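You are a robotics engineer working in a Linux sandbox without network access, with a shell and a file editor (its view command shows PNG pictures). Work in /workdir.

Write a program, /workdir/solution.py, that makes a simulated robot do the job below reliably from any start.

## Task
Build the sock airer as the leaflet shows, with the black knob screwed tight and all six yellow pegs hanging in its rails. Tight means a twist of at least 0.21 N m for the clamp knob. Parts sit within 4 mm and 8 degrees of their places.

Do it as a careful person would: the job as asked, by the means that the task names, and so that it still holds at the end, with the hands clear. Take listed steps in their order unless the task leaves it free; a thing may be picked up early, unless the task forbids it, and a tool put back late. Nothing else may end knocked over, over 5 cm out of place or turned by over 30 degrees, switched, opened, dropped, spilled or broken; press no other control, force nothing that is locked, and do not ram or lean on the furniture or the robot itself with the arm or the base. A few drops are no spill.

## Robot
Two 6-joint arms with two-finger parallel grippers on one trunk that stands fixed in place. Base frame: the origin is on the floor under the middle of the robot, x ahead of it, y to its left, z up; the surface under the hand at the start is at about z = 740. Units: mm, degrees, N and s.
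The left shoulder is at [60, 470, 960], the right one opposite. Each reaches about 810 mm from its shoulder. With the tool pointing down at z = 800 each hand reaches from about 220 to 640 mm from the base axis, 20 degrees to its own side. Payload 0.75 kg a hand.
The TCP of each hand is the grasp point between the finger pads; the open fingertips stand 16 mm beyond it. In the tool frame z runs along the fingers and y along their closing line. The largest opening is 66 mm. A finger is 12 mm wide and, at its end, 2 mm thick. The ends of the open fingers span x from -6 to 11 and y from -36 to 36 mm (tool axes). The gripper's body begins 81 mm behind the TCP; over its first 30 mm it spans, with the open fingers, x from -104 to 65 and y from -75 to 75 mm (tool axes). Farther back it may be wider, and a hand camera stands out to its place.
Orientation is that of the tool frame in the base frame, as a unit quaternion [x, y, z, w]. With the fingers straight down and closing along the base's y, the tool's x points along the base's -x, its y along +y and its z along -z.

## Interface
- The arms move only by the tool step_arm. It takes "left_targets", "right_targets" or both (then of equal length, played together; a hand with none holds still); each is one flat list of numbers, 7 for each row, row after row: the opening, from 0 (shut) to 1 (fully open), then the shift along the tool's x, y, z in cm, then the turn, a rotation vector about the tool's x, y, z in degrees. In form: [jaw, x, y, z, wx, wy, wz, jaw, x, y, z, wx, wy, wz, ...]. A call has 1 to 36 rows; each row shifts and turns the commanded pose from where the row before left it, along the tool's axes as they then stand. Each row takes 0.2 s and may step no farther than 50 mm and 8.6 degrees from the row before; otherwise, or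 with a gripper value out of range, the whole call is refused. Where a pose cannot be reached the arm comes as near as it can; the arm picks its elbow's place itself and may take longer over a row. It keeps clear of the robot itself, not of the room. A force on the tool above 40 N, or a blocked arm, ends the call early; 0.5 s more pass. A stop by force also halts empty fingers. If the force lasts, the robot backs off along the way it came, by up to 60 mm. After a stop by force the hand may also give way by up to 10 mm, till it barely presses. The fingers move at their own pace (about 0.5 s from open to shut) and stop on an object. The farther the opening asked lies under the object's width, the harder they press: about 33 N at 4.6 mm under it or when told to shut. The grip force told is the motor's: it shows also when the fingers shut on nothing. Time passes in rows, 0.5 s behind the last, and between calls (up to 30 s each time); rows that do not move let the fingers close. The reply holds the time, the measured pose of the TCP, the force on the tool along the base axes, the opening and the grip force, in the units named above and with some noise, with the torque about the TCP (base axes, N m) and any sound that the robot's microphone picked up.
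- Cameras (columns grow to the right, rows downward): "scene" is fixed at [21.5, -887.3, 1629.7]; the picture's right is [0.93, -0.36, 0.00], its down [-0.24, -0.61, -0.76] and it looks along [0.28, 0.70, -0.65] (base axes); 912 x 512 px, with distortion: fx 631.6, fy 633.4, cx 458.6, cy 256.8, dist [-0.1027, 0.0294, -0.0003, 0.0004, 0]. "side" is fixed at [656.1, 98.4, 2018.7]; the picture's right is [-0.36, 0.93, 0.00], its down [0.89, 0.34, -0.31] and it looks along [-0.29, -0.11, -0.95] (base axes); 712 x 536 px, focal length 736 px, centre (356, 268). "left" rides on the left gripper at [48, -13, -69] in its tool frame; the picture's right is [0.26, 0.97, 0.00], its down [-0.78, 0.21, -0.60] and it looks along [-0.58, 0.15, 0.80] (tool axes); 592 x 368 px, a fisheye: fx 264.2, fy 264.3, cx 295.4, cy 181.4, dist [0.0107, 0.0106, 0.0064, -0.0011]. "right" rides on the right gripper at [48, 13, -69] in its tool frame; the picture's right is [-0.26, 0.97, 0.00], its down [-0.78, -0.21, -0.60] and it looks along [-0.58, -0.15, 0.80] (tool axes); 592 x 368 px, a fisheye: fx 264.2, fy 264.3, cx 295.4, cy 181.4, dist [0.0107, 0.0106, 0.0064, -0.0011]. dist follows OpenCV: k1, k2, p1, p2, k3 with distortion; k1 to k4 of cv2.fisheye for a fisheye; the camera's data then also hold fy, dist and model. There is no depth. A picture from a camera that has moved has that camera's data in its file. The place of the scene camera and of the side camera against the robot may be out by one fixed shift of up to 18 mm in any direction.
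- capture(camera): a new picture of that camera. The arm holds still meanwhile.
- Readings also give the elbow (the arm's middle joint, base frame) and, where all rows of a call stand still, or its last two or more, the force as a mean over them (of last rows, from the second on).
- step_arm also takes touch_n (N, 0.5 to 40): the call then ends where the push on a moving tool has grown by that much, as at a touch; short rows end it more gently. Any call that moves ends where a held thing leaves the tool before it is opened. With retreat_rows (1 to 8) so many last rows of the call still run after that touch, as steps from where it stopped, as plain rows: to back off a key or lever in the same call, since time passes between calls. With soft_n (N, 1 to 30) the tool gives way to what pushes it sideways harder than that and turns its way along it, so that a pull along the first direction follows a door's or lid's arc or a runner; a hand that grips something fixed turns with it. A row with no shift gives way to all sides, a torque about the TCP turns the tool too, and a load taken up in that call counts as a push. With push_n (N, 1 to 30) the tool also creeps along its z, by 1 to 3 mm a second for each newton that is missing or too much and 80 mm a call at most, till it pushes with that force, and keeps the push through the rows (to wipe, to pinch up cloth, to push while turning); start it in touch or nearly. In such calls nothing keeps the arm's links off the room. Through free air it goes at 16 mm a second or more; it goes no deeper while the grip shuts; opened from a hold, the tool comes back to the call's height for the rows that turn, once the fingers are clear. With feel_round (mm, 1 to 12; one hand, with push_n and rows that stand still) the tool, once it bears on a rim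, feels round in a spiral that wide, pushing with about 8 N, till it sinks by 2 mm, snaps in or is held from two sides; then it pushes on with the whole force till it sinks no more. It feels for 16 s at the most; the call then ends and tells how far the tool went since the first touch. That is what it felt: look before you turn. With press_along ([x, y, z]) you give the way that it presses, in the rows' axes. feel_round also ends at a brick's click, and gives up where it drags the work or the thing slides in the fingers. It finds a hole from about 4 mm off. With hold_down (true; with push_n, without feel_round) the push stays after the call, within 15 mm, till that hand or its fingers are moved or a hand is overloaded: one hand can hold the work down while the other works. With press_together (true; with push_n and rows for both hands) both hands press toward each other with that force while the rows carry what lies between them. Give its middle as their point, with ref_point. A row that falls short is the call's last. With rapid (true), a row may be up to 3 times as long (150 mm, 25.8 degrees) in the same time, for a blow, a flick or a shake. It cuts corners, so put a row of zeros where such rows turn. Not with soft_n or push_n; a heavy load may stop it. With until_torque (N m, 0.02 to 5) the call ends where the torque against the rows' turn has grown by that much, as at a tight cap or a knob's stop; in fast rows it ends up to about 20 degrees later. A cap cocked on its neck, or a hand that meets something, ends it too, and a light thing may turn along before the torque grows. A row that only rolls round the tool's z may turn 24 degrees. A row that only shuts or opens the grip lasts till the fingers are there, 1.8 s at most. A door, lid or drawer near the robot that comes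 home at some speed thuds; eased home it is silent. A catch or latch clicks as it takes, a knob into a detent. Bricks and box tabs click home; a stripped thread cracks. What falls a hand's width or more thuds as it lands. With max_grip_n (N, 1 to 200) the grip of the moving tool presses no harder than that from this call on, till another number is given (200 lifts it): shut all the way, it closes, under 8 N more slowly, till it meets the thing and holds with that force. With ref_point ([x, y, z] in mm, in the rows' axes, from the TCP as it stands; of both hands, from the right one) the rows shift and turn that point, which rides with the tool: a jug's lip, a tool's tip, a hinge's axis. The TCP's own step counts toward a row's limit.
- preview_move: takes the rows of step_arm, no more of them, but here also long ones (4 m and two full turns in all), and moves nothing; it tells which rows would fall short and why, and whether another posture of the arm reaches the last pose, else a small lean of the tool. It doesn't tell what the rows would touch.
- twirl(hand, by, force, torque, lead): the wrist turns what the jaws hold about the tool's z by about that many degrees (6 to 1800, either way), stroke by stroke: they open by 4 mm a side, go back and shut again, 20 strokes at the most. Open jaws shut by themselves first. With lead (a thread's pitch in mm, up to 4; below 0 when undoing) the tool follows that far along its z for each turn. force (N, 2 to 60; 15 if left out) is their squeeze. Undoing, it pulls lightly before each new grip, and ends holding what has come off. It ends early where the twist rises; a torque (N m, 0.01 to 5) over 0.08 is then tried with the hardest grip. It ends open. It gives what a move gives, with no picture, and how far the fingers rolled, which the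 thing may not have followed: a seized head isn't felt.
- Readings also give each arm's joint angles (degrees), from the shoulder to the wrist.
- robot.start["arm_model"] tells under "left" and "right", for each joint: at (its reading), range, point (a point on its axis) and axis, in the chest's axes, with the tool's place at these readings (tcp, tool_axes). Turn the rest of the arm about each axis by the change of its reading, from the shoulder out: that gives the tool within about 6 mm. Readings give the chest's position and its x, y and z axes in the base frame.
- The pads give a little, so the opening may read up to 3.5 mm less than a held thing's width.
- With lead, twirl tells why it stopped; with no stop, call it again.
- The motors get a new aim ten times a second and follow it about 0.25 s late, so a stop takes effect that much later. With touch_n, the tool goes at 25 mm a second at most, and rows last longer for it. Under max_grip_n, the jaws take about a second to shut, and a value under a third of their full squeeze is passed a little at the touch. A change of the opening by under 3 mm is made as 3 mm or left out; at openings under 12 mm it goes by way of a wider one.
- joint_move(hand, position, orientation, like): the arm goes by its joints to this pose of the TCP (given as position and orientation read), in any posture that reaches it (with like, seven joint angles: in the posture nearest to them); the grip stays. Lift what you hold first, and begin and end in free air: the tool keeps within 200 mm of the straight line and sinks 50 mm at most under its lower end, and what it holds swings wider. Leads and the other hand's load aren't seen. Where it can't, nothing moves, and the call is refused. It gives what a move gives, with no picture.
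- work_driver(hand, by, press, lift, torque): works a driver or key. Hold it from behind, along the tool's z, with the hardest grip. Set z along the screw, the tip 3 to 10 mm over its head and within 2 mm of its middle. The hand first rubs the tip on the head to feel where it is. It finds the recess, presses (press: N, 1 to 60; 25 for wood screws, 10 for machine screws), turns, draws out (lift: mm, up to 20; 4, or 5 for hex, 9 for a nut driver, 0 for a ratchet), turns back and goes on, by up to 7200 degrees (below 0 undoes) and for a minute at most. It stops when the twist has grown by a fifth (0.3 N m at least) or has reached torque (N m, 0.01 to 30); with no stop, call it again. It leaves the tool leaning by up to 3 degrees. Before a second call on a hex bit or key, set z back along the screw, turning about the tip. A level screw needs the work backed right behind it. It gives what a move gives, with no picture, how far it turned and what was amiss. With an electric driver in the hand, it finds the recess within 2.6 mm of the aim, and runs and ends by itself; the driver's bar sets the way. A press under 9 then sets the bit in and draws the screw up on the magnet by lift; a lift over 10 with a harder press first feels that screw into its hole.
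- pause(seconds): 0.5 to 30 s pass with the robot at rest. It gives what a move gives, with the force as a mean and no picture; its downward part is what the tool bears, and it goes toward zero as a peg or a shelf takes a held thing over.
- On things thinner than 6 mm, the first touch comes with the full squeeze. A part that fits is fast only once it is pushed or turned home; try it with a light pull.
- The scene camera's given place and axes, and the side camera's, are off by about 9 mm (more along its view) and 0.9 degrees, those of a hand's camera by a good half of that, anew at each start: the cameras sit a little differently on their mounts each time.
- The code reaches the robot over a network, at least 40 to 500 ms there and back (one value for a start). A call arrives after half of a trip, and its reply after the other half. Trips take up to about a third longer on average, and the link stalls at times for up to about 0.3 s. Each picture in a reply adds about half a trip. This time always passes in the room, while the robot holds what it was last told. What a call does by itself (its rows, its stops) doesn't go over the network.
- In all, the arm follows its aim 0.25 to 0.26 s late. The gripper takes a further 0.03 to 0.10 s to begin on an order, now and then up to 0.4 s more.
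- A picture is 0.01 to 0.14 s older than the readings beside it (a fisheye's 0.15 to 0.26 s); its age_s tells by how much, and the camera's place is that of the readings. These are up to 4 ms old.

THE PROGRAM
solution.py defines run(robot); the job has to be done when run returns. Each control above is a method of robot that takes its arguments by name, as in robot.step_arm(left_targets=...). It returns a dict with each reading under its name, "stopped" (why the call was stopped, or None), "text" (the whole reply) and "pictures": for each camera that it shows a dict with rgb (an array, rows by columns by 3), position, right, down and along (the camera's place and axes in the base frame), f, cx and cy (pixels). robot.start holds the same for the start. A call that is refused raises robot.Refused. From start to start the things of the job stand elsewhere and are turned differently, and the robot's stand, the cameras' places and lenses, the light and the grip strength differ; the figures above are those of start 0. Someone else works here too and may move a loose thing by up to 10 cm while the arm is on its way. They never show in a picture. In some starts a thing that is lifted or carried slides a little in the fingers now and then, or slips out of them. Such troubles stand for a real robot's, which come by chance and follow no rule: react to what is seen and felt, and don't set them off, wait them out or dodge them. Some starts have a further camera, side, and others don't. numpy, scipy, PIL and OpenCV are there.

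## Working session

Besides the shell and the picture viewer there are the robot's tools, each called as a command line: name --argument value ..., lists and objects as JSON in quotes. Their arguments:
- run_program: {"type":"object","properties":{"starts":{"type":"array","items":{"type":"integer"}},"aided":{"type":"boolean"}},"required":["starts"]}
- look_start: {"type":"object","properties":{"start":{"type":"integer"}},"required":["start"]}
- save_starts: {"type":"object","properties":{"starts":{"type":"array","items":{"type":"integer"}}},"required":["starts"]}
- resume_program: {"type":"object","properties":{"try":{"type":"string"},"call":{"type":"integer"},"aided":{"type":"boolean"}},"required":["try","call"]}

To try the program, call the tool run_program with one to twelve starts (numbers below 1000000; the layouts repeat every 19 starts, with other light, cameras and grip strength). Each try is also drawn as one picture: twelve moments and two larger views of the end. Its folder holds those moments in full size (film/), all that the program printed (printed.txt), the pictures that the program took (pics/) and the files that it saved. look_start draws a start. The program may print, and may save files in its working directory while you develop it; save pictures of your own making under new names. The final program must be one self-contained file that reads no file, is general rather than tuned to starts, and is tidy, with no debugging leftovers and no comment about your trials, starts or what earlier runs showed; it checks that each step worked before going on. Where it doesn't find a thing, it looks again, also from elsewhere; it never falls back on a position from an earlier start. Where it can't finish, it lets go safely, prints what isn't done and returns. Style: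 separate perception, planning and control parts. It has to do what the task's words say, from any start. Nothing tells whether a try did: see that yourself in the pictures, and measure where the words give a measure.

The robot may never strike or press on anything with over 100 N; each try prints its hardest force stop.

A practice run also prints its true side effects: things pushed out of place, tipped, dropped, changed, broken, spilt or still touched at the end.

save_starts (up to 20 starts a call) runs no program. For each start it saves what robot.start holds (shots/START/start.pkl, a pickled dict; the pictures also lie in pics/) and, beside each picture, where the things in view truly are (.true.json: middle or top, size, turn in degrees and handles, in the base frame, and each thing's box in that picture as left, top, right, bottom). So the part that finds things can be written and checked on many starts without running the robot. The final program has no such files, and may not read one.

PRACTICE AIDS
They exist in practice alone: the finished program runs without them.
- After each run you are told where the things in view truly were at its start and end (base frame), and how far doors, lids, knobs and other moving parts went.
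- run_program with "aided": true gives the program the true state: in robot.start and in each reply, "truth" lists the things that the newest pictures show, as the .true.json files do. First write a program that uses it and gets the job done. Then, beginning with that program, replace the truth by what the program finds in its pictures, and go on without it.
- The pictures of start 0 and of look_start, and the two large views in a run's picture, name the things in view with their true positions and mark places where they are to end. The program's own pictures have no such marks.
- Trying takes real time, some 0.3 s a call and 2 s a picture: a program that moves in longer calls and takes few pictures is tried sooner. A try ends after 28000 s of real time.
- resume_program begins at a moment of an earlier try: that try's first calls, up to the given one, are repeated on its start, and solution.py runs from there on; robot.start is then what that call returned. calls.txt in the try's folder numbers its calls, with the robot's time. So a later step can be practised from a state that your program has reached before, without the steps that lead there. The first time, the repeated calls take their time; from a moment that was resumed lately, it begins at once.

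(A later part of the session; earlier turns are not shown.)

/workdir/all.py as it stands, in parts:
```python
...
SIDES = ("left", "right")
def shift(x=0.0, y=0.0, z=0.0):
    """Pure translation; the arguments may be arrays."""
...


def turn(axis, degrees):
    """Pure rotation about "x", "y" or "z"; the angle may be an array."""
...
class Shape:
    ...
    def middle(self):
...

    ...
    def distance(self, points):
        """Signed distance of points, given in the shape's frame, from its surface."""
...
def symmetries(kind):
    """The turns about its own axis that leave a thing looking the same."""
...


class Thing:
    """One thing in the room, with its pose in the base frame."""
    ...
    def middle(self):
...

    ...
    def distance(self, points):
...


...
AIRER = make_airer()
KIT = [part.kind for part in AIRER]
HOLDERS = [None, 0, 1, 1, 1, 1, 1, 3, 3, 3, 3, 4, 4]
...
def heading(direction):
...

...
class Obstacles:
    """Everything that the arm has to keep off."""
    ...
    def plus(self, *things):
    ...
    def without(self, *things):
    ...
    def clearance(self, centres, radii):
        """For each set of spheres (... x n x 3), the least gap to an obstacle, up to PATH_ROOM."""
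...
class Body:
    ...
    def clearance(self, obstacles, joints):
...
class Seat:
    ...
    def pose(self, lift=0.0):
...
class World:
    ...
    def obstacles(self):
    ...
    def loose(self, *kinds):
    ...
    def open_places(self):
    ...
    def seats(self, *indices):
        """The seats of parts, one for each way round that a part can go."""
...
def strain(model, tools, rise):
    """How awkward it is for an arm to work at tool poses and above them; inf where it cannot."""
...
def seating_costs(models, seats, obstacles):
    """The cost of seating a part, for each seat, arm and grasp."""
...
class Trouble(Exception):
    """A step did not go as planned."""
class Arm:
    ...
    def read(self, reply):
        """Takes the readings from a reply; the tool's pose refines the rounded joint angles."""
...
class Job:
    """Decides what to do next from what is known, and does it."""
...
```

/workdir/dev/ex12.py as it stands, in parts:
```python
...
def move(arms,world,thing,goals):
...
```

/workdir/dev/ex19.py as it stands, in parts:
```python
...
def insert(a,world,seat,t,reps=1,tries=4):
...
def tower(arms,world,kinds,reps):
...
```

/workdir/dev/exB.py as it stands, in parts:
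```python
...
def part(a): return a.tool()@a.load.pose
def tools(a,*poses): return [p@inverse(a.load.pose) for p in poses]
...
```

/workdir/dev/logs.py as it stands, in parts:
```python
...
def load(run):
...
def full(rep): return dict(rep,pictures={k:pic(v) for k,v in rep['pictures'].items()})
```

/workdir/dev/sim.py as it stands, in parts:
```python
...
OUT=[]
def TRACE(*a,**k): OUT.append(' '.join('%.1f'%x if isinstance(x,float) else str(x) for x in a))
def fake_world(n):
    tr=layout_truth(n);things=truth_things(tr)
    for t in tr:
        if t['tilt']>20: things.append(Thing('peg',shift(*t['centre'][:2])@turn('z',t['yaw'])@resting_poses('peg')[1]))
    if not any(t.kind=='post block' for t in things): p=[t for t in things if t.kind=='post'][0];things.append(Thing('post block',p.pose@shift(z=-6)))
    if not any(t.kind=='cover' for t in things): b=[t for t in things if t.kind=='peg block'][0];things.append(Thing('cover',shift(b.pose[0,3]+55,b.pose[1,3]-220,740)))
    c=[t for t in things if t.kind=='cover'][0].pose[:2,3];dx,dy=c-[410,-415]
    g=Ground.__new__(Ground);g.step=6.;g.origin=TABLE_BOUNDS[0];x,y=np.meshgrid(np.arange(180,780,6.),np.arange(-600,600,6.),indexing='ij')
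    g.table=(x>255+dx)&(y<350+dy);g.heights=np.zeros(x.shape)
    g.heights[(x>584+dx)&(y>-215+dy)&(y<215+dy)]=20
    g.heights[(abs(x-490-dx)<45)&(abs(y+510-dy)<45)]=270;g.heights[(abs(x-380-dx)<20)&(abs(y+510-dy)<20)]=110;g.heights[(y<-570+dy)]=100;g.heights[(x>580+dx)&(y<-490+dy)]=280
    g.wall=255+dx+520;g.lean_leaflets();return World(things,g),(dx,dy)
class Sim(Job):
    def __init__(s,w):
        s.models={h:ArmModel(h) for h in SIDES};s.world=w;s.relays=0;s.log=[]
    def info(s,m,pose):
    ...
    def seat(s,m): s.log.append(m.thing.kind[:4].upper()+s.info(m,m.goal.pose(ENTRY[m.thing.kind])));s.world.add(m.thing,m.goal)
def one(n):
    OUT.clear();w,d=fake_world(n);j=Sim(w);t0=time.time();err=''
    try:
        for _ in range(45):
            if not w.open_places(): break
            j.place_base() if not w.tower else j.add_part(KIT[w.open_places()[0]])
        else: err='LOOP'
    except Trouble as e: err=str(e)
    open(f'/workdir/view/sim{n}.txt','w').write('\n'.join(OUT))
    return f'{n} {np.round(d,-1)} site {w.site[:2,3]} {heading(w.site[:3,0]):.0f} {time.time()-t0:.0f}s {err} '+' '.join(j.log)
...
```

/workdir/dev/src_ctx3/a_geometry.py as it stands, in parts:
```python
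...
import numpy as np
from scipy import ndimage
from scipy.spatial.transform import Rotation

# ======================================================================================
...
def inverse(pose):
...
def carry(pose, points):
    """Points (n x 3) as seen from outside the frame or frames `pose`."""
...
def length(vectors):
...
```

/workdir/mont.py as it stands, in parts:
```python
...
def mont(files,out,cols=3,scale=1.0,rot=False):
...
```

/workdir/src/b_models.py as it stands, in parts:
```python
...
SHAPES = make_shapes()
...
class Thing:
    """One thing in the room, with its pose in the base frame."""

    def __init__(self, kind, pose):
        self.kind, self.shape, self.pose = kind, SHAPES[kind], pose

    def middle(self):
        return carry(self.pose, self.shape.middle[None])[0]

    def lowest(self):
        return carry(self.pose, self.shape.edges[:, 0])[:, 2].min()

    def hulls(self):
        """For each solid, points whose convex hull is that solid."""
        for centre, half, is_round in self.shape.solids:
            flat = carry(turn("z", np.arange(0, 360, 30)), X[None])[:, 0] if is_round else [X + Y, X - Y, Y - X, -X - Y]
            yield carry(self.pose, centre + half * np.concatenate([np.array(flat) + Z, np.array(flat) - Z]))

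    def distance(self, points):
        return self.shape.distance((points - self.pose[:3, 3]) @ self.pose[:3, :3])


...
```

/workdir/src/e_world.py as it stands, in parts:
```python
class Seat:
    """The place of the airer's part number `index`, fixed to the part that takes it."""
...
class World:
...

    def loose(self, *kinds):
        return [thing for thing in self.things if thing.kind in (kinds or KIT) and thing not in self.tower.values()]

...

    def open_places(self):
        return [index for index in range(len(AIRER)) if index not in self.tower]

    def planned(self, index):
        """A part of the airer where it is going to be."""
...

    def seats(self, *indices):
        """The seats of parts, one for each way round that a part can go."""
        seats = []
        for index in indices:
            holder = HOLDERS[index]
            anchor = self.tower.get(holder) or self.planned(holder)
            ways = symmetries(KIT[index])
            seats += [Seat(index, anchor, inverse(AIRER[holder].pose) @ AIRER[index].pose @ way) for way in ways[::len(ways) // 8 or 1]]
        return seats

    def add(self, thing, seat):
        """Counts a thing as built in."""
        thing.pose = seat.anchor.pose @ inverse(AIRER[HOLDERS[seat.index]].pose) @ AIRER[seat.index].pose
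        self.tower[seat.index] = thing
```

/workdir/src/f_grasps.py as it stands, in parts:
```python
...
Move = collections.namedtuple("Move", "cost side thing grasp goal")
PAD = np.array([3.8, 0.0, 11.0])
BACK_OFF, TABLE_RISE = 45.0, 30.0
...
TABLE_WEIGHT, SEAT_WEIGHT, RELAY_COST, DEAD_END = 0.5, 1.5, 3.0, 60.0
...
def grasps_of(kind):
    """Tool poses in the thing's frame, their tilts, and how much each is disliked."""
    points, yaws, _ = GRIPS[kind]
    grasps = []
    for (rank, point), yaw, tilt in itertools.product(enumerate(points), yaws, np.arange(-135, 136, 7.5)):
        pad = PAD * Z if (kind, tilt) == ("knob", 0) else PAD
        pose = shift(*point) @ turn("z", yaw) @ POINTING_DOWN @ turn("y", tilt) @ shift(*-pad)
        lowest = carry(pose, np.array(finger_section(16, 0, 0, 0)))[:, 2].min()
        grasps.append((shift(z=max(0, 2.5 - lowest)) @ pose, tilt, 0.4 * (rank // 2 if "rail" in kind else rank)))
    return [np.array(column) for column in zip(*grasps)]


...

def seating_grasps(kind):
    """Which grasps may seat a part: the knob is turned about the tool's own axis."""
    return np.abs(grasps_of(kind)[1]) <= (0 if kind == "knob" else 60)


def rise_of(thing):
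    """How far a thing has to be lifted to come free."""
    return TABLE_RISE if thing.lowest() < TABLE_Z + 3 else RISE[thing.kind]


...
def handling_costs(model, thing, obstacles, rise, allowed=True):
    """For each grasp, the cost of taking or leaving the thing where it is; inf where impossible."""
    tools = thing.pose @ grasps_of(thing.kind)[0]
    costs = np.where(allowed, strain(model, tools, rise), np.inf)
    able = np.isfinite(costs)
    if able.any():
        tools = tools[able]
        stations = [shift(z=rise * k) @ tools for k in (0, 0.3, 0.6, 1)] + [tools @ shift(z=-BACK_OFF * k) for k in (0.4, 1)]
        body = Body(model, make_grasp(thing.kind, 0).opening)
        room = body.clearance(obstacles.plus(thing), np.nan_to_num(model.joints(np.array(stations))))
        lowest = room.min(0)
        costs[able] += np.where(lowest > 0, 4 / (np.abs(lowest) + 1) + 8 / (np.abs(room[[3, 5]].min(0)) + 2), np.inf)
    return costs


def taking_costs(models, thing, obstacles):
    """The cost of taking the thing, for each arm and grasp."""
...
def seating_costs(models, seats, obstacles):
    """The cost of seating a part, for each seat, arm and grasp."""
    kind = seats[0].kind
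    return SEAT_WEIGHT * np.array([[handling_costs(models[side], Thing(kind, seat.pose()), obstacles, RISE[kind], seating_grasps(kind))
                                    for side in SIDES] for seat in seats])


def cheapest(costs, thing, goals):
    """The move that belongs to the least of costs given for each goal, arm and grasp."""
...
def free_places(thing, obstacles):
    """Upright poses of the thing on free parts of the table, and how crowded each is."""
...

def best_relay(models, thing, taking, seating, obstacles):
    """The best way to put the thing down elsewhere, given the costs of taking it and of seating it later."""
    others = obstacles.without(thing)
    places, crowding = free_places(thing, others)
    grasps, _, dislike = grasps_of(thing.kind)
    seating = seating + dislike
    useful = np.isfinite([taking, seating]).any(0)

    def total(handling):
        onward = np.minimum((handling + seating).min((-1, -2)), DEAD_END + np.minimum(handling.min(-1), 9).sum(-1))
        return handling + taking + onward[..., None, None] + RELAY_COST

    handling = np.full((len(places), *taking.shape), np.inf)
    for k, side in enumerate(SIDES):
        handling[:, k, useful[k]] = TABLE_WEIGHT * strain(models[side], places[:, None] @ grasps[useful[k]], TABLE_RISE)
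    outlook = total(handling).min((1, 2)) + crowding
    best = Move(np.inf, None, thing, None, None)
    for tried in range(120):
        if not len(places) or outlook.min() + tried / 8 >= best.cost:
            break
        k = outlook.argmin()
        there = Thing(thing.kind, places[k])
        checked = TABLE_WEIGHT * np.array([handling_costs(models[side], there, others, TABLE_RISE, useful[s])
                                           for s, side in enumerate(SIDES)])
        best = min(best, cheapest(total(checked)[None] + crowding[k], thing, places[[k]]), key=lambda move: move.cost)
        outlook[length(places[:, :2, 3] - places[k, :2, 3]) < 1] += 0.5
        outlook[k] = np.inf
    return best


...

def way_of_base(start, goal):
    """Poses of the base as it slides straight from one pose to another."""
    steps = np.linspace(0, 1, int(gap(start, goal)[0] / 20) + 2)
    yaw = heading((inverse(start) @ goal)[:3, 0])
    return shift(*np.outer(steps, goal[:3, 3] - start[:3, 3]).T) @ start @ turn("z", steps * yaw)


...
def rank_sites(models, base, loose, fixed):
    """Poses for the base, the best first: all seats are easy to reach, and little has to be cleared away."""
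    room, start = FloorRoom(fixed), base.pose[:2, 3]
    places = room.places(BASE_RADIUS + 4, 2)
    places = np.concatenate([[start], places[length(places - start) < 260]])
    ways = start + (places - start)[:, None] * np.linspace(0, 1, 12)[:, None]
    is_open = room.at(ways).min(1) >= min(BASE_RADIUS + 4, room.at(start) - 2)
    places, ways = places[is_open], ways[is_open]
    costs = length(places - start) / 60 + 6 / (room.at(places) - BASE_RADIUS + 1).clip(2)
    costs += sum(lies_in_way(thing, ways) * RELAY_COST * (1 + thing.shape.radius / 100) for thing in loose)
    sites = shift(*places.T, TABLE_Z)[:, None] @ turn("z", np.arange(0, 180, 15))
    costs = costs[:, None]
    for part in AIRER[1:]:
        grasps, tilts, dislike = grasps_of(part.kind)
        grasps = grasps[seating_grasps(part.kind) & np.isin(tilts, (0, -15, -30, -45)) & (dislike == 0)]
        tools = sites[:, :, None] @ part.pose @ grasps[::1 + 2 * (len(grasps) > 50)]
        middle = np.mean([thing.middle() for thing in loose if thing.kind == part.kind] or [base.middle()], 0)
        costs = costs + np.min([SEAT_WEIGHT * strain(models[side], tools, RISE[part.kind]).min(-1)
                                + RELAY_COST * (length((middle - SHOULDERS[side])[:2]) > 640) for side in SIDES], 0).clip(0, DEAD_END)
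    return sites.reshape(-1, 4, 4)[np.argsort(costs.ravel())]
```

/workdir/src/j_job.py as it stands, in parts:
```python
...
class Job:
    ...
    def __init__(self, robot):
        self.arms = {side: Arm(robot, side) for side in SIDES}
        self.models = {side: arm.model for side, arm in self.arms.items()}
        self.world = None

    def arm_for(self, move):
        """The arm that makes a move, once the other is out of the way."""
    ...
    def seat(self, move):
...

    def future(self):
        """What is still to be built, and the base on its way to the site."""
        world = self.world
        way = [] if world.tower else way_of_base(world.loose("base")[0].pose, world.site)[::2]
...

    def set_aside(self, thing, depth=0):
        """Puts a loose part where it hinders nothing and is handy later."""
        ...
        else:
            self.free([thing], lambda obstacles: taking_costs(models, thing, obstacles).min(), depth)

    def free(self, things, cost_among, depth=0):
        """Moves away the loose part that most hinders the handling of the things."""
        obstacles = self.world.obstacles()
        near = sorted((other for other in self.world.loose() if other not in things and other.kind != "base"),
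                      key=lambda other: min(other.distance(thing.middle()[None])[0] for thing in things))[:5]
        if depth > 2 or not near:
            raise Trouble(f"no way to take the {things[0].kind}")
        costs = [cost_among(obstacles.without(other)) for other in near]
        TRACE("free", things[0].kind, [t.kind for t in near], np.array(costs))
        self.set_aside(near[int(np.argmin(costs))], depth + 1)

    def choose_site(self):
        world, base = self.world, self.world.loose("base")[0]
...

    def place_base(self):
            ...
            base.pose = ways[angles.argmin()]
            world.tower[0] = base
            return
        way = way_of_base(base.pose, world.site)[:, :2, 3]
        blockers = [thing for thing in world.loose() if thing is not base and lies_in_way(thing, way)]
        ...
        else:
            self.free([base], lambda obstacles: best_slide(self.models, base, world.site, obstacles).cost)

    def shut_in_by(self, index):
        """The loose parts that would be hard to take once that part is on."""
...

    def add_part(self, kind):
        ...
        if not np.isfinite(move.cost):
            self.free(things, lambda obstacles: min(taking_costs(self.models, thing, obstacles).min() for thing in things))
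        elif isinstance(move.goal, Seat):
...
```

```bash
cd /workdir; python - <<'EOF'
p='/workdir/src/f_grasps.py';s=open(p).read()
a=s.index("def seating_grasps");b=s.index("def rise_of");s=s[:a]+s[b:]
s=s.replace("RISE[kind], seating_grasps(kind))","RISE[kind], upright)").replace("    kind = seats[0].kind\n","    kind = seats[0].kind\n    upright = np.abs(grasps_of(kind)[1]) <= 60\n")
s=s.replace("grasps[seating_grasps(part.kind) & np.isin(tilts, (0, -15, -30, -45)) & (dislike == 0)]","grasps[np.isin(tilts, (0,) if part.kind == \"knob\" else (0, -15, -30, -45)) & (dislike == 0)]")
s=s.replace('''        pad = PAD * Z if (kind, tilt) == ("knob", 0) else PAD\n''','').replace("shift(*-pad)","shift(*-PAD)")
open(p,'w').write(s)
p='/workdir/src/j_job.py';s=open(p).read()
s=s.replace("self.free([thing], lambda","self.free(thing, lambda").replace("self.free([base], lambda","self.free(base, lambda")
s=s.replace("def free(self, things,","def free(self, thing,").replace("handling of the things.","handling of a thing.")
s=s.replace('''other not in things and other.kind != "base"),
                      key=lambda other: min(other.distance(thing.middle()[None])[0] for thing in things))[:5]''','''other is not thing and other.kind != "base"),
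                      key=lambda other: other.distance(thing.middle()[None])[0])[:5]''').replace("things[0].kind}","thing.kind}").replace('"free", things[0].kind','"free", thing.kind')
s=s.replace("self.free(things, lambda obstacles: min(taking_costs(self.models, thing, obstacles).min() for thing in things))","self.free(move.thing, lambda obstacles: taking_costs(self.models, move.thing, obstacles).min())")
open(p,'w').write(s)
p='/workdir/dev/sim.py';s=open(p).read()
s=s.replace("def one(n):\n    OUT.clear();w,d=fake_world(n);","""REAL={0:1007,1:39,13:123456,**{k:k for k in (2,3,4,5,6,7,8,9,11)}}
def one(n):
    OUT.clear();w,d=fake_world(n)
    if n in REAL:
        g=pickle.load(open(f'/workdir/runs/007_start{REAL[n]}/world.pkl','rb'))[2];lab,c=ndimage.label(g.heights)
        for k in range(1,c+1):
            if (lab==k).sum()<25 and np.argwhere(lab==k)[:,1].mean()*6-600>-400: g.heights[lab==k]=0
        solid=g.heights[...,None]>np.arange(60)*6;g.free=(ndimage.distance_transform_edt(~solid,6)-3).astype(np.float32);w.ground=g
    """).replace("(y>-215+dy)&(y<215+dy)","(y>-150+dy)&(y<270+dy)").replace("range(45)","range(36)")
open(p,'w').write(s)
EOF
export OMP_NUM_THREADS=1; timeout 570 python dev/sim.py 3 5 6 7 10 11 12 13; tail -4 view/sim7.txt
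```

```text
3 [0. 0.] site [324. -36.] 150 21s  ~peg ~peg slider15/93 POSTr8/75 HUBr30/96 ~peg WHITl15/65 RED l30/65 DISCl23/67 KNOBr15/78 PEGr0/83 PEGl8/72 PEGr30/66 PEGr8/63 PEGr23/57 PEGr8/58
5 [ 0. 50.] site [336. 144.] 60 30s no way to take the peg ~red  ~disc slidel15/105 ~post ~peg POSTl15/96 ~hub HUBl0/87 ~peg WHITl0/90 RED l0/97 DISCl0/87 KNOBl8/93 PEGl0/101 PEGl0/89 PEGl23/81 PEGr38/70 ~peg PEGl0/87
6 [50.  0.] site [396. 216.] 60 22s  ~whit slidel23/104 ~post POSTl15/95 ~hub HUBl15/102 ~red  WHITl8/89 RED l8/105 DISCl0/89 KNOBl23/100 ~peg PEGl0/104 ~peg PEGl8/83 ~peg PEGl8/85 ~peg PEGl0/85 PEGl30/89 ~peg PEGl15/75
7 [ 0. 50.] site [348.  84.] 75 86s LOOP ~disc slidel8/91 POSTr30/63 ~peg HUBr30/57 ~peg WHITl0/78 RED l0/82 DISCl8/78 KNOBl30/91 PEGl0/86 PEGr15/72 PEGr23/65 ~peg PEGl15/85 ~peg PEGl15/90 ~peg ~peg ~peg ~peg ~peg ~peg ~peg ~peg ~peg ~peg ~peg ~peg ~peg ~peg ~peg ~peg ~peg ~peg
10 [ 50. -50.] site [384. -96.] 135 22s no way to take the peg ~knob ~disc slider15/97 POSTr8/79 HUBr8/74 WHITl23/51 ~red  RED r8/87 DISCr8/72 KNOBr8/73 PEGr0/86 PEGr0/60 PEGr15/61 PEGr8/66 ~peg PEGr30/71
11 [  0. 100.] site [324. 108.] 75 133s LOOP ~disc slidel0/96 POSTr38/69 ~peg HUBr30/52 ~peg WHITl0/88 RED l0/91 DISCl0/81 ~peg ~peg ~peg ~peg ~peg ~peg ~peg ~peg ~peg ~peg ~peg ~peg ~peg ~peg ~peg ~peg ~peg ~peg ~peg ~peg ~peg ~peg ~peg ~peg ~peg ~peg
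12 [ 0. 50.] site [336.  60.] 60 24s  ~knob ~peg slidel23/91 POSTr30/74 ~hub HUBr30/69 WHITl0/71 RED l8/72 DISCl8/73 KNOBl8/73 PEGl0/84 PEGr8/72 PEGl8/76 PEGr23/76 ~peg PEGr38/50 ~peg ~peg ~peg PEGl30/71
13 [0. 0.] site [324.  48.] 60 130s LOOP ~disc slider23/78 POSTr23/69 HUBr23/64 WHITl0/71 RED l0/78 DISCl8/72 KNOBr23/60 PEGr8/77 PEGr15/71 PEGl38/85 ~peg ~peg ~peg ~peg ~peg ~peg ~peg ~peg ~peg ~peg ~peg ~peg ~peg ~peg ~peg ~peg ~peg ~peg ~peg ~peg ~peg ~peg ~peg ~peg
move peg [432. -24.] 104.7 right [432. -24.]
move peg [432. -24.] 106.7 right [432. -24.]
move peg [432. -24.] 108.7 right [432. -24.]
move peg [432. -24.] 110.7 right [432. -24.]
```

```bash
cd /workdir; cat > dev/t18.py <<'EOF'
exec(open('/workdir/dev/sim.py').read().split("if __name__")[0])
for n in (7,11,13,5,10):
    W=[];old=Sim.__init__
    def init(s,w): old(s,w);W.append(s)
    Sim.__init__=init
    def add_part(s,kind):
        if s.relays>2: raise Trouble('stop')
        Job.add_part(s,kind)
    Sim.add_part=add_part
    print(one(n)[:60]);Sim.__init__=old;j=W[0];w=j.world;k=w.open_places()[0];kind=KIT[k]
    for t in w.loose(kind):
        print(' loose',t.middle(),heading(t.pose[:3,0]),t.pose[2,2],taking_costs(j.models,t,w.obstacles()).min(1),taking_costs(j.models,t,Obstacles([],w.ground)).min(1),[strain(j.models[h],t.pose@grasps_of(kind)[0],30).min() for h in SIDES])
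    for k in w.open_places()[:3]:
        S=seating_costs(j.models,w.seats(k),w.obstacles()).min(0);print(' seat',k,w.seats(k)[0].pose()[:3,3],[(sorted(set(grasps_of(KIT[k])[1][np.isfinite(x)].tolist())),round(x.min(),1)) for x in S])
EOF
export OMP_NUM_THREADS=1; python dev/t18.py 2>&1 | sed 's/np.float64//g' | cut -c1-250; grep -n "aside\|free" view/sim11.txt | head
```

```text
Traceback (most recent call last):
  File "/workdir/dev/t18.py", line 1, in <module>
    exec(open('/workdir/dev/sim.py').read().split("if __name__")[0])
    ~~~~^^^^^^^^^^^^^^^^^^^^^^^^^^^^^^^^^^^^^^^^^^^^^^^^^^^^^^^^^^^^
  File "<string>", line 1
    exec(open('/workdir/dev/layouts.py').read().split("
                                                      ^
SyntaxError: unterminated string literal (detected at line 1)
2:aside disc [309.  84.] 9.6 left [504. 390.]
6:free hub ['peg', 'peg', 'peg', 'peg', 'knob'] [3.19  inf  inf  inf  inf]
7:aside peg [428. -23.] 9.4 left [414. 390.]
9:aside peg [294.  20.] 9.9 left [342. 408.]
14:free knob ['peg', 'peg', 'peg', 'peg', 'peg'] [inf inf inf inf inf]
15:aside peg [ 488. -208.] 13.9 right [ 360. -240.]
17:free knob ['peg', 'peg', 'peg', 'peg', 'peg'] [inf inf inf inf inf]
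18:aside peg [ 585. -255.] 9.8 right [ 558. -276.]
20:free knob ['peg', 'peg', 'peg', 'peg', 'peg'] [inf inf inf inf inf]
21:aside peg [ 558. -276.] 9.4 right [ 306. -294.]
```

```bash
cd /workdir; sed -i "1s/.*/exec(open('\/workdir\/dev\/sim.py').read().rsplit('if __name__',1)[0])/" dev/t18.py; export OMP_NUM_THREADS=1; python dev/t18.py 2>&1 | sed 's/np.float64//g' | cut -c1-250
```

```text
7 [ 0. 50.] site [348.  84.] 75 48s stop ~disc slidel8/91 PO
 loose [432.   -24.   772.15] 0.0 1.0 [ inf 1.26] [1.86 1.26] [(2.483871596024504), (1.2746718627172142)]
 seat 11 [430.3   61.95 886.  ] [([-30.0, -22.5, -15.0, -7.5, 7.5, 15.0, 22.5, 30.0, 37.5], (5.4)), ([], (inf))]
11 [  0. 100.] site [324. 108.] 75 137s LOOP ~disc slidel0/9
 loose [ 476. -262.  751.] -50.0 1.0 [inf inf] [ inf 2.53] [(inf), (0.26250647547014977)]
 seat 6 [324. 108. 946.] [([-60.0, -52.5, -45.0, -37.5, -30.0, -22.5, -15.0, -7.5, 0.0, 7.5, 15.0, 22.5, 30.0, 37.5, 45.0, 52.5, 60.0], (2.6)), ([-60.0, -52.5, -45.0, -37.5, -30.0, -22.5, 22.5, 30.0, 37.5, 45.0, 52.5, 60.0], (7.5))]
 seat 7 [294.93  -0.47 886.  ] [([-37.5, -30.0, -22.5, -15.0, -7.5, 0.0, 7.5, 15.0, 22.5, 30.0, 37.5], (4.6)), ([-45.0, -37.5, -30.0, -22.5, -15.0, -7.5, 0.0, 7.5, 15.0, 22.5, 30.0, 37.5, 45.0], (4.1))]
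 seat 8 [307.9   47.92 886.  ] [([-45.0, -37.5, -30.0, -22.5, -15.0, -7.5, 0.0, 7.5, 15.0, 22.5, 30.0, 37.5], (3.6)), ([-45.0, -37.5, -30.0, -22.5, -15.0, 22.5, 30.0, 37.5, 45.0], (5.6))]
13 [0. 0.] site [324.  48.] 60 37s stop ~disc slider23/78 PO
 loose [360.   -60.   772.15] 105.00000000000001 1.0 [inf 1.3] [1.37 0.7 ] [(1.6189294375031786), (0.28075312761859256)]
 loose [432.   -78.   772.15] 119.99999999999999 1.0 [ inf 1.19] [2.3  0.84] [(3.495548223170104), (0.45313375433941877)]
 loose [306.   -78.   772.15] 90.0 1.0 [ inf 1.64] [1.3  0.67] [(1.4856410111121614), (0.22279443351308778)]
 seat 10 [380.15 145.25 886.  ] [([-60.0, -52.5, -45.0, -37.5, -30.0, -22.5, -15.0, -7.5, 0.0, 7.5, 15.0, 22.5, 30.0, 37.5, 45.0, 52.5, 60.0], (2.9)), ([], (inf))]
 seat 11 [397.79   5.4  886.  ] [([-30.0, -22.5, -15.0, 15.0, 22.5, 30.0, 37.5], (5.8)), ([], (inf))]
 seat 12 [250.21  90.6  886.  ] [([-60.0, -52.5, -45.0, -37.5, -30.0, -22.5, -15.0, -7.5, 0.0, 7.5, 15.0, 22.5, 30.0, 37.5, 45.0, 52.5, 60.0], (2.8)), ([], (inf))]
5 [ 0. 50.] site [336. 144.] 60 32s no way to take the peg ~
 loose [ 675.   -187.    772.15] 0.0 1.0 [inf inf] [inf inf] [(inf), (4.695075258255962)]
 seat 11 [409.79 101.4  886.  ] [([-30.0, -22.5, -15.0, -7.5, 0.0, 7.5, 15.0, 22.5, 30.0, 37.5], (3.6)), ([], (inf))]
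10 [ 50. -50.] site [384. -96.] 135 23s no way to take the p
 loose [ 482.   -184.    747.54] 149.0 0.08019892432885888 [inf inf] [ inf 0.94] [(inf), (0.464081005488353)]
 seat 10 [304.59 -16.59 886.  ] [([-60.0, -52.5, -45.0, -37.5, -30.0, -22.5, -15.0, -7.5, 0.0, 7.5, 15.0, 22.5, 30.0, 37.5, 45.0, 52.5, 60.0], (4.6)), ([-30.0, -22.5, -15.0, -7.5, 0.0, 7.5, 15.0, 22.5, 30.0], (6.5))]
```

```bash
cd /workdir; python - <<'EOF'
p='/workdir/src/a_geometry.py';s=open(p).read()
s=s.replace("from scipy import ndimage\n","from scipy import ndimage\nfrom scipy.optimize import linear_sum_assignment\n");open(p,'w').write(s)
p='/workdir/src/f_grasps.py';s=open(p).read()
a=s.index("def best_relay(");b=s.index("def way_of_base")
s=s[:a]+'''def rough_costs(model, tools, *surroundings):
    """Costs of handling things on the table that mind only the wrist's room, for each set of obstacles."""
    costs = np.array([TABLE_WEIGHT * strain(model, tools, TABLE_RISE)] * len(surroundings))
    able = np.isfinite(costs[0])
    wrists = carry(tools[able], np.outer([-110, -160, -210], Z))
    for row, obstacles in zip(costs, surroundings):
        row[able] += np.where(obstacles.clearance(wrists, np.full(3, 48.0)) > 0, 0, np.inf)
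    return costs


def best_relay(models, thing, seating, now, later):
    """The best way to put the thing down elsewhere, given the costs of seating it and the obstacles then."""
    taking = taking_costs(models, thing, now)
    now, later = now.without(thing), later.without(thing)
    places, crowding = free_places(thing, now.plus(*later.things))
    grasps, _, dislike = grasps_of(thing.kind)
    seating = seating + dislike
    useful = np.isfinite([taking, seating]).any(0)

    def total(putting, retaking):
        direct = (retaking + seating).min((-1, -2))
        by_another_place = (putting.min(-1) + seating.min(-1)).min(-1) + 3 * RELAY_COST
        onward = np.min([direct, by_another_place, DEAD_END + np.minimum(putting.min(-1), 9).sum(-1)], 0)
        return taking + putting + onward[..., None, None] + RELAY_COST

    rough = np.full((2, len(places), *taking.shape), np.inf)
    for k, side in enumerate(SIDES):
        rough[:, :, k, useful[k]] = rough_costs(models[side], places[:, None] @ grasps[useful[k]], now, later)
    outlook = total(*rough).min((1, 2)) + crowding
    best = Move(np.inf, None, thing, None, None)
    for tried in range(100):
        if not len(places) or outlook.min() + tried / 8 >= best.cost:
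            break
        k = outlook.argmin()
        exact = [[handling_costs(models[side], Thing(thing.kind, places[k]), obstacles, TABLE_RISE, np.isfinite(costs[k, s]))
                  for s, side in enumerate(SIDES)] for obstacles, costs in zip((now, later), rough)]
        move = cheapest(total(*TABLE_WEIGHT * np.array(exact))[None] + crowding[k], thing, places[[k]])
        best = move if move.cost < best.cost else best
        outlook += np.exp(-length(places[:, :2, 3] - places[k, :2, 3]) / 15) / 2
        outlook[k] = np.inf
    return best


def pair_up(models, things, seatings, obstacles):
    """Shares the things among the seats. Gives for each pair the cost of the direct move, the thing and the seat."""
    takings = [taking_costs(models, thing, obstacles) for thing in things]
    costs = np.array([[min((taking + seating).min(), DEAD_END + min(taking.min(), 9)) for seating in seatings] for taking in takings])
    return [(costs[row, column], things[row], column) for row, column in zip(*linear_sum_assignment(costs))]


'''+s[b:]
open(p,'w').write(s)

p='/workdir/src/e_world.py';s=open(p).read()
s=s.replace('''    def loose(self''','''    def foreseen(self, index):
        """The obstacles, apart from loose parts, when the turn of that part of the airer has come."""
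        return self.obstacles().without(*self.loose()).plus(*[self.planned(k) for k in self.open_places() if k < index])

    def loose(self''')
s=s.replace('''    def open_places(self):
        return [index for index in range(len(AIRER)) if index not in self.tower]''','''    def open_places(self, *kinds):
        return [index for index, kind in enumerate(KIT) if index not in self.tower and kind in (kinds or KIT)]''')
a=s.index("    def seats(");b=s.index("    def add(")
s=s[:a]+'''    def seats(self, index):
        """The seats of a part, one for each way round that it can go."""
        holder, ways = HOLDERS[index], symmetries(KIT[index])
        anchor = self.tower.get(holder) or self.planned(holder)
        return [Seat(index, anchor, inverse(AIRER[holder].pose) @ AIRER[index].pose @ way) for way in ways[::len(ways) // 8 or 1]]

'''+s[b:]
open(p,'w').write(s)

p='/workdir/src/j_job.py';s=open(p).read()
a=s.index("    def future(self)");b=s.index("    def free(self")
s=s[:a]+'''    def seating(self, index):
        """The cost of seating a part once its turn has come, for each arm and grasp."""
        if index not in self.seatings:
            self.seatings[index] = seating_costs(self.models, self.world.seats(index), self.world.foreseen(index)).min(0)
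        return self.seatings[index]

    def relay_for(self, thing, index):
        """The best move of a loose part to a place where it hinders nothing and is handy when its turn comes."""
        world = self.world
        way = [] if world.tower else way_of_base(world.loose("base")[0].pose, world.site)[::2]
        now = world.obstacles().plus(*[Thing("base", pose) for pose in way])
        move = best_relay(self.models, thing, self.seating(index), now, world.foreseen(index).plus(*world.loose()))
        TRACE("relay for", thing.kind, index, thing.middle()[:2], move.cost, move.side, move.goal[:2, 3] if move.side else None)
        return move

    def pairs(self, kind):
        """For the loose parts of a kind: the cost of seating each without a relay, the part, and its number."""
        world, indices = self.world, self.world.open_places(kind)
        pairs = pair_up(self.models, world.loose(kind), [self.seating(index) for index in indices], world.foreseen(indices[0]))
        return [(cost, thing, indices[k]) for cost, thing, k in pairs]

    def set_aside(self, thing, depth=0):
        move = self.relay_for(thing, next(index for _, other, index in self.pairs(thing.kind) if other is thing))
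        if np.isfinite(move.cost):
            self.relay(move)
        else:
            self.free(thing, lambda obstacles: taking_costs(self.models, thing, obstacles).min(), depth)

'''+s[b:]
a=s.index("    def shut_in_by(")
s=s[:a]+'''    def lay_out(self):
        """Moves a small part that would be hard to get at, or to hand over, once the rails are up."""
        pairs = [pair for kind in ("peg", "knob", "disc") if self.world.loose(kind) for pair in self.pairs(kind)]
        for cost, thing, index in pairs:
            if cost > self.seating(index).min() + 3 * RELAY_COST and self.relays[index] < 3:
                move = self.relay_for(thing, index)
                if move.cost < min(cost, DEAD_END):
                    self.relays[index] += 1
                    self.relay(move)
                    return True
        return False

    def add_part(self, kind):
        """One step toward having the next part of a kind in its seat."""
        world, models = self.world, self.models
        if not world.loose(kind):
            raise Trouble(f"the {kind} is not to be seen")
        if KIT.index(kind) <= KIT.index("red rail") and self.lay_out():
            return
        obstacles, moves = world.obstacles(), []
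        for _, thing, index in self.pairs(kind):
            seats = world.seats(index)
            costs = seating_costs(models, seats, obstacles.without(thing)) + taking_costs(models, thing, obstacles)
            moves.append((cheapest(costs, thing, seats), index))
        move, index = min(moves, key=lambda entry: entry[0].cost)
        TRACE("direct", kind, index, move.thing.middle()[:2], move.cost, move.side)
        if move.cost > self.seating(index).min() + 2 * RELAY_COST:
            relays = [(self.relay_for(other.thing, k), k) for other, k in moves if other is move or np.isinf(move.cost)]
            relay, k = min(relays, key=lambda entry: entry[0].cost)
            if relay.cost + 2 * self.relays[k] < move.cost and self.relays[k] < 8:
                self.relays[k] += 1
                return self.relay(relay)
        if np.isfinite(move.cost):
            self.seat(move)
        else:
            self.free(move.thing, lambda others: taking_costs(models, move.thing, others).min())
'''
s=s.replace("        self.world = None\n","        self.world = None\n        self.seatings, self.relays = {}, collections.Counter()\n")
s=s.replace("            world.tower[0] = base\n","            world.tower[0] = base\n            self.seatings.clear()\n")
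open(p,'w').write(s)
p='/workdir/dev/sim.py';s=open(p).read()
s=s.replace("s.relays=0;","s.seatings={};s.relays=collections.Counter();").replace("(lab==k).sum()<25","(lab==k).sum()<70")
open(p,'w').write(s)
EOF
export OMP_NUM_THREADS=1; timeout 570 python dev/sim.py 7 13 11 12 2 9 0 14
```

```text
7 [ 0. 50.] site [348.  84.] 75 99s LOOP ~knob ~red  ~peg ~whit ~whit ~whit ~whit ~whit ~whit ~whit ~whit ~whit ~whit ~whit ~whit ~whit ~whit ~whit ~whit ~whit ~whit ~whit ~whit ~whit ~whit ~whit ~whit ~whit ~whit ~whit ~whit ~whit ~whit ~whit ~whit ~whit
13 [0. 0.] site [324.  48.] 60 119s LOOP ~knob ~red  ~peg ~peg ~hub ~hub ~hub ~hub ~hub ~hub ~hub ~hub ~hub ~hub ~hub ~hub ~hub ~hub ~hub ~hub ~hub ~hub ~hub ~hub ~hub ~hub ~hub ~hub ~hub ~hub ~hub ~hub ~hub ~hub ~hub ~hub
11 [  0. 100.] site [324. 108.] 75 148s LOOP ~peg ~red  ~peg ~post ~post ~post ~post ~post ~post ~post ~post ~post ~post ~post ~post ~post ~post ~post ~post ~post ~post ~post ~post ~post ~post ~post ~post ~post ~post ~post ~post ~post ~post ~post ~post ~post
12 [ 0. 50.] site [336.  60.] 60 106s LOOP ~peg ~red  ~whit ~whit ~whit ~whit ~whit ~whit ~whit ~whit ~whit ~whit ~whit ~whit ~whit ~whit ~whit ~whit ~whit ~whit ~whit ~whit ~whit ~whit ~whit ~whit ~whit ~whit ~whit ~whit ~whit ~whit ~whit ~whit ~whit ~whit
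2 [ 0. 50.] site [324.  60.] 60 213s LOOP ~red  ~whit ~whit ~whit ~whit ~whit ~whit ~whit ~whit ~whit ~whit ~whit ~whit ~whit ~whit ~whit ~whit ~whit ~whit ~whit ~whit ~whit ~whit ~whit ~whit ~whit ~whit ~whit ~whit ~whit ~whit ~whit ~whit ~whit ~whit ~whit
9 [-50.  50.] site [276.  12.] 165 124s LOOP ~knob ~peg ~hub ~hub ~peg ~hub ~hub ~hub ~hub ~hub ~hub ~hub ~hub ~hub ~hub ~hub ~hub ~hub ~hub ~hub ~hub ~hub ~hub ~hub ~hub ~hub ~hub ~hub ~hub ~hub ~hub ~hub ~hub ~hub ~hub ~hub
0 [0. 0.] site [324. -36.] 150 134s LOOP ~peg ~disc ~peg ~red  ~red  ~red  ~red  ~red  ~red  ~red  ~red  ~red  ~red  ~red  ~red  ~red  ~red  ~red  ~red  ~red  ~red  ~red  ~red  ~red  ~red  ~red  ~red  ~red  ~red  ~red  ~red  ~red  ~red  ~red  ~red  ~red 
14 [  0. 150.] site [420. 168.] 60 34s  slidel0/89 ~peg ~disc ~post POSTl0/80 ~peg HUBl38/81 WHITl0/76 RED l0/86 DISCl8/80 KNOBl30/95 PEGl0/72 PEGl0/71 PEGl0/93 PEGl23/69 PEGr38/67 PEGr45/58
```

```bash
cd /workdir; python - <<'EOF'
import cv2,glob,sys
sys.path.insert(0,'.')
from mont import mont
ims=[]
for n in (5,10):
    im=cv2.imread(f'shots/{n}/pics/000_scene.png');ims.append(cv2.resize(im[120:400,380:800],None,fx=2,fy=2,interpolation=cv2.INTER_CUBIC))
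mont(ims,'view/a.png',2,1)
EOF
grep -h -o '{"name": "leaflet"[^}]*}' shots/*/pics/*.true.json | sort -u | cut -c1-200 | head -5
```

```text
{"name": "leaflet", "centre": [683.0, -37.0, 873.0], "size": [420.0, 193.0, 265.0], "yaw": -91.0, "tilt": 0, "foot_top_z": [740.0, 1005.0], "box": [14, 12, 334, 262]}
{"name": "leaflet", "centre": [683.0, -37.0, 873.0], "size": [420.0, 193.0, 265.0], "yaw": -91.0, "tilt": 0, "foot_top_z": [740.0, 1005.0], "box": [343, 180, 574, 361]}
{"name": "leaflet", "centre": [683.0, -37.0, 873.0], "size": [420.0, 193.0, 265.0], "yaw": -91.0, "tilt": 0, "foot_top_z": [740.0, 1005.0], "box": [63, 194, 363, 408]}
{"name": "leaflet", "centre": [683.0, -37.0, 873.0], "size": [420.0, 193.0, 265.0], "yaw": -91.0, "tilt": 0, "foot_top_z": [740.0, 1005.0], "box": [640, 133, 844, 489]}
{"name": "leaflet", "centre": [685.0, -5.0, 873.0], "size": [420.0, 193.0, 265.0], "yaw": -92.0, "tilt": 0, "foot_top_z": [740.0, 1005.0], "box": [265, 12, 516, 209]}
```

View /workdir/view/a.png

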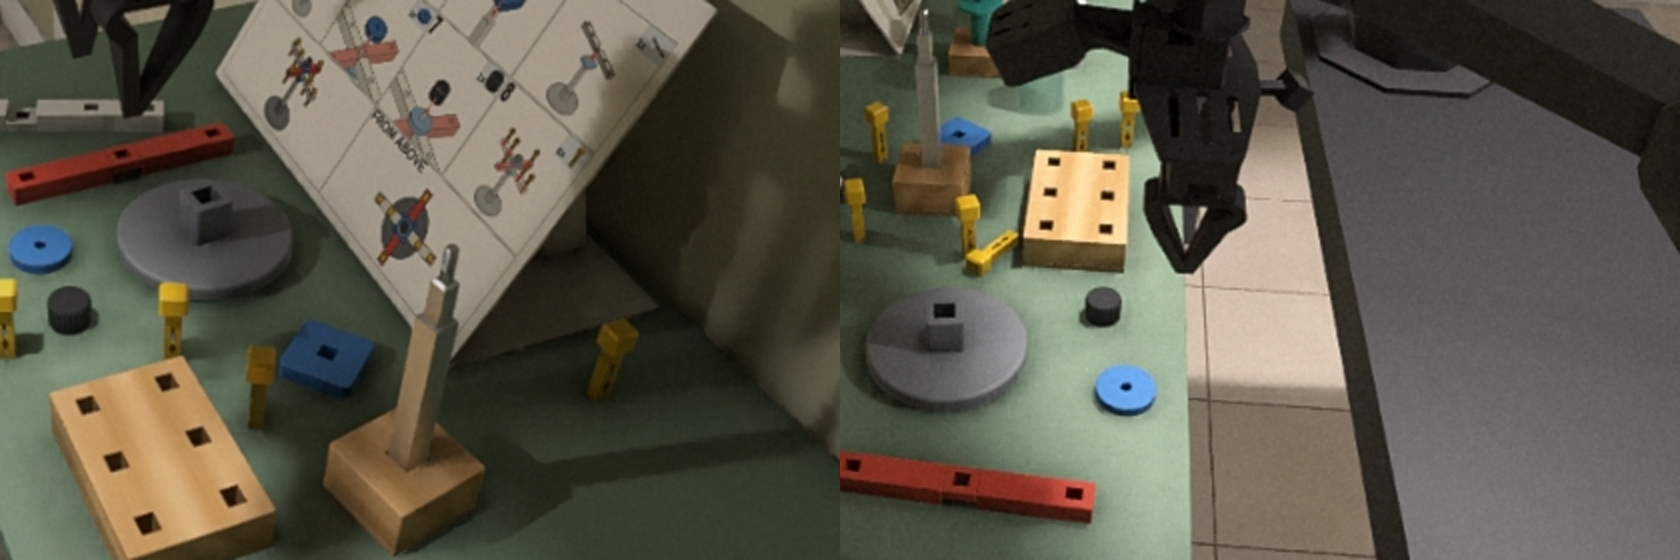

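```bash
cd /workdir; python - <<'EOF'
p='/workdir/src/j_job.py';s=open(p).read()
s=s.replace('''        now = world.obstacles().plus(*[Thing("base", pose) for pose in way])
        move = best_relay(self.models, thing, self.seating(index), now, world.foreseen(index).plus(*world.loose()))
''','''        later = world.foreseen(index).plus(*world.loose(), *[Thing("base", pose) for pose in way])
        move = best_relay(self.models, thing, self.seating(index), world.obstacles(), later)
''')
a=s.index("    def free(self");b=s.index("    def choose_site")
s=s[:a]+'''    def free(self, thing, cost_among, depth=0):
        """Moves away the loose part that most hinders the handling of a thing, or else plans a skewed grip."""
        obstacles = self.world.obstacles()
        near = sorted((other for other in self.world.loose() if other is not thing and other.kind != "base"),
                      key=lambda other: other.distance(thing.middle()[None])[0])[:4]
        costs = [cost_among(obstacles.without(other)) for other in near]
        TRACE("free", thing.kind, [t.kind for t in near], np.array(costs))
        if np.isinf(cost_among(obstacles.without(*near))):
            for thing.skew in (15, -15, 25, -25, 0):
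                if thing.skew and np.isfinite(cost_among(obstacles.without(*near))):
                    return
            near = []
        if depth > 2 or not near:
            raise Trouble(f"no way to take the {thing.kind}")
        self.set_aside(near[int(np.argmin(costs))], depth + 1)

'''+s[b:]
open(p,'w').write(s)
p='/workdir/src/b_models.py';s=open(p).read()
s=s.replace('''    """One thing in the room, with its pose in the base frame."""''','''    """One thing in the room, with its pose in the base frame.

    Where it cannot be gripped squarely, the closing fingers are left to turn it by `skew`.
    """''')
s=s.replace('''        self.kind, self.shape, self.pose = kind, SHAPES[kind], pose
''','''        self.kind, self.shape, self.pose, self.skew = kind, SHAPES[kind], pose, 0

    def pose_in_grip(self):
        return shift(*self.middle()) @ turn("z", self.skew) @ shift(*-self.middle()) @ self.pose
''')
open(p,'w').write(s)
p='/workdir/src/f_grasps.py';s=open(p).read()
s=s.replace("    tools = thing.pose @ grasps_of(thing.kind)[0]","    tools = thing.pose_in_grip() @ grasps_of(thing.kind)[0]")
open(p,'w').write(s)
EOF
export OMP_NUM_THREADS=1; timeout 570 python dev/sim.py 7 13 11 12 2 9 0 5
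```

```text
7 [ 0. 50.] site [348.  84.] 75 33s no way to take the peg ~disc slidel8/91 ~peg ~peg ~peg ~peg ~peg ~peg ~peg POSTr30/63 HUBr30/57 WHITl0/78 RED l0/82 DISCl8/78 KNOBl38/94 PEGl0/86 PEGl0/78 PEGl0/85 PEGr15/72 PEGr23/65
13 [0. 0.] site [324.  48.] 60 24s  ~disc slider23/78 ~peg ~peg POSTr23/69 HUBr23/64 WHITl0/71 RED l0/78 DISCl8/72 KNOBr23/60 PEGr8/77 PEGr15/71 PEGl0/84 PEGl23/81 PEGl38/80 PEGr38/58
11 [  0. 100.] site [324. 108.] 75 39s  ~disc slidel0/96 ~peg ~peg ~peg POSTr38/69 HUBr30/52 WHITl0/88 RED l0/91 DISCl0/81 ~knob KNOBr38/64 PEGl0/87 PEGl0/93 PEGr15/68 PEGl23/77 PEGr30/72 PEGl15/102
12 [ 0. 50.] site [336.  60.] 60 31s  ~knob ~peg slidel23/91 ~peg ~peg ~peg POSTr30/74 ~hub HUBr30/69 WHITl0/71 RED l8/72 DISCl8/73 KNOBl8/73 PEGl0/84 PEGl0/74 PEGr8/72 PEGr23/76 PEGl30/71 PEGr38/50
2 [ 0. 50.] site [324.  60.] 60 43s  ~knob ~disc slidel8/90 ~peg ~peg ~peg POSTr23/65 ~peg HUBr30/71 WHITl0/74 RED l8/71 DISCl8/76 KNOBl8/75 PEGl0/85 PEGl0/77 PEGr8/74 PEGl30/73 PEGr30/86 PEGr38/53
9 [-50.  50.] site [276.  12.] 165 29s  ~disc slidel8/83 ~peg POSTr15/78 HUBr15/72 WHITl0/71 RED l0/74 DISCl8/70 KNOBr15/72 PEGr0/76 PEGl0/78 PEGr8/59 PEGr8/59 PEGr30/52 PEGr30/49
0 [0. 0.] site [324. -36.] 150 23s  ~knob ~peg ~disc slider23/101 ~peg POSTr8/75 HUBr15/79 WHITl15/68 RED l30/65 DISCr15/74 KNOBr15/78 PEGr0/83 PEGl8/72 PEGr8/63 PEGr8/62 PEGr30/66 PEGr23/56
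5 [ 0. 50.] site [336. 144.] 60 38s  ~red  ~disc slidel15/105 ~peg ~peg ~post POSTl8/94 ~hub HUBl0/87 WHITl0/90 RED l8/103 DISCl0/87 KNOBl8/93 PEGl0/101 PEGl0/89 PEGl23/83 PEGr23/66 PEGr38/70 ~peg PEGl0/86
```

```bash
cd /workdir; cut -c1-110 view/sim7.txt; export OMP_NUM_THREADS=1; timeout 570 python dev/sim.py 1 3 4 6 8 10 14 15 16 17 18
```

```text
site [461.  60.] [348.  84.] 75.0
relay for disc 5 [326. 112.] 9.7 left [486. 336.]
slide 2.8 left
relay for peg 10 [301.   5.] 8.8 left [396. 318.]
relay for peg 10 [ 617. -231.] 21.4 right [396. -24.]
relay for peg 10 [396. -24.] 10.0 left [324. 318.]
relay for peg 11 [ 545. -126.] 25.0 right [414. -24.]
relay for peg 11 [ 380. -256.] 22.8 right [288.  12.]
relay for peg 11 [288.  12.] 11.9 left [576. 354.]
relay for peg 9 [ 423. -192.] 20.4 right [288.  12.]
direct post 1 [ 500. -205.] 8.0 right
direct hub 2 [ 462. -118.] 10.1 right
relay for hub 2 [ 462. -118.] 13.0 right [342. -24.]
direct white rail 3 [412. 246.] 3.4 left
direct red rail 4 [459. 178.] 3.6 left
direct disc 5 [486. 336.] 3.5 left
direct knob 6 [317. 185.] 8.7 left
relay for knob 6 [317. 185.] 11.7 left [468. 354.]
direct peg 12 [396. 318.] 3.4 left
direct peg 9 [324. 318.] 3.5 left
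direct peg 10 [576. 354.] 3.6 left
direct peg 7 [ 504. -285.] 4.7 right
direct peg 8 [414. -24.] 8.3 right
direct peg 11 [288.  12.] inf left
relay for peg 11 [288.  12.] inf None None
free peg [] []
1 [0. 0.] site [324. -36.] 150 21s  ~knob ~disc slidel23/77 ~peg ~peg POSTr8/75 HUBr15/79 WHITl15/65 RED l30/65 DISCr15/74 KNOBr15/78 PEGr0/83 PEGr30/66 PEGr8/63 PEGr8/62 PEGr8/60 PEGr23/56
3 [0. 0.] site [324. -36.] 150 19s  ~peg ~peg slider15/93 ~peg POSTr8/75 HUBr30/96 WHITl15/65 RED l30/65 DISCl23/67 KNOBr15/78 PEGr0/83 PEGl8/72 PEGl15/67 PEGr30/66 PEGr23/56 PEGr8/62
4 [  0. -50.] site [324. -96.] 30 23s  ~peg ~knob slider15/105 POSTr0/84 HUBr0/78 ~whit WHITr15/100 RED l30/74 DISCl38/64 KNOBr8/84 PEGr0/99 PEGr0/82 PEGr15/71 PEGr0/90 PEGr15/69 PEGr30/75
6 [50.  0.] site [396. 216.] 60 56s  ~whit slidel23/104 ~peg ~peg ~peg ~post ~peg POSTl0/94 ~hub ~hub ~hub HUBl0/88 WHITl8/89 RED l15/63 DISCl45/112 KNOBl23/100 PEGl8/85 PEGl8/109 PEGl15/75 PEGl23/87 ~peg PEGl0/81 PEGl30/89
8 [50. 50.] site [372.  84.] 75 31s  ~knob ~disc slidel23/94 ~peg ~peg ~peg ~peg ~peg POSTr38/68 ~hub HUBr38/63 WHITl0/73 RED l0/76 DISCl8/73 KNOBl8/72 PEGl0/82 PEGl0/79 PEGr15/67 PEGl30/69 PEGr30/71 PEGl38/92
10 [ 50. -50.] site [384. -96.] 135 25s  ~knob ~disc slider15/97 ~peg ~peg POSTr8/79 HUBr8/74 WHITl23/51 ~red  RED r38/116 DISCr8/72 KNOBr8/73 PEGr0/86 PEGl23/71 PEGr0/60 PEGr8/60 PEGr30/71 PEGr8/66
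14 [  0. 150.] site [420. 168.] 60 34s  slidel0/89 ~peg ~disc ~post POSTl0/80 ~peg HUBl38/81 WHITl0/76 RED l0/86 DISCl8/80 KNOBl30/95 PEGl0/72 PEGl0/71 PEGl0/93 PEGl23/69 PEGr38/67 PEGr45/58
15 [ 50. -50.] site [384. -96.] 135 31s  ~peg ~knob slider15/97 POSTr15/88 HUBr8/74 WHITl38/71 ~red  ~red  RED r8/87 DISCl45/67 KNOBr8/73 PEGr0/86 PEGl23/71 PEGr0/60 PEGr8/60 PEGr30/71 PEGr38/67
16 [0. 0.] site [336. -36.] 150 18s  ~peg ~disc slidel23/76 POSTr8/73 HUBr15/77 WHITl15/66 RED l30/62 DISCr15/72 KNOBl30/74 PEGr0/81 PEGr30/64 PEGr8/61 PEGr8/59 PEGr8/59 PEGr23/53
17 [0. 0.] site [336. -36.] 150 20s  ~peg ~knob slidel23/76 ~peg POSTr8/73 HUBr15/77 WHITl23/72 RED l15/50 DISCl23/65 KNOBr15/76 PEGr0/81 PEGl23/85 PEGr30/64 PEGr8/61 PEGr8/59 PEGr23/53
18 [  0. -50.] site [372. -96.] 135 20s  ~peg ~knob slider15/99 ~disc POSTr0/74 HUBr8/76 WHITl30/63 ~red  RED r8/89 DISCr8/74 KNOBr8/75 PEGr0/88 PEGr0/64 PEGr0/62 PEGl23/73 PEGr8/61 PEGr23/63
```

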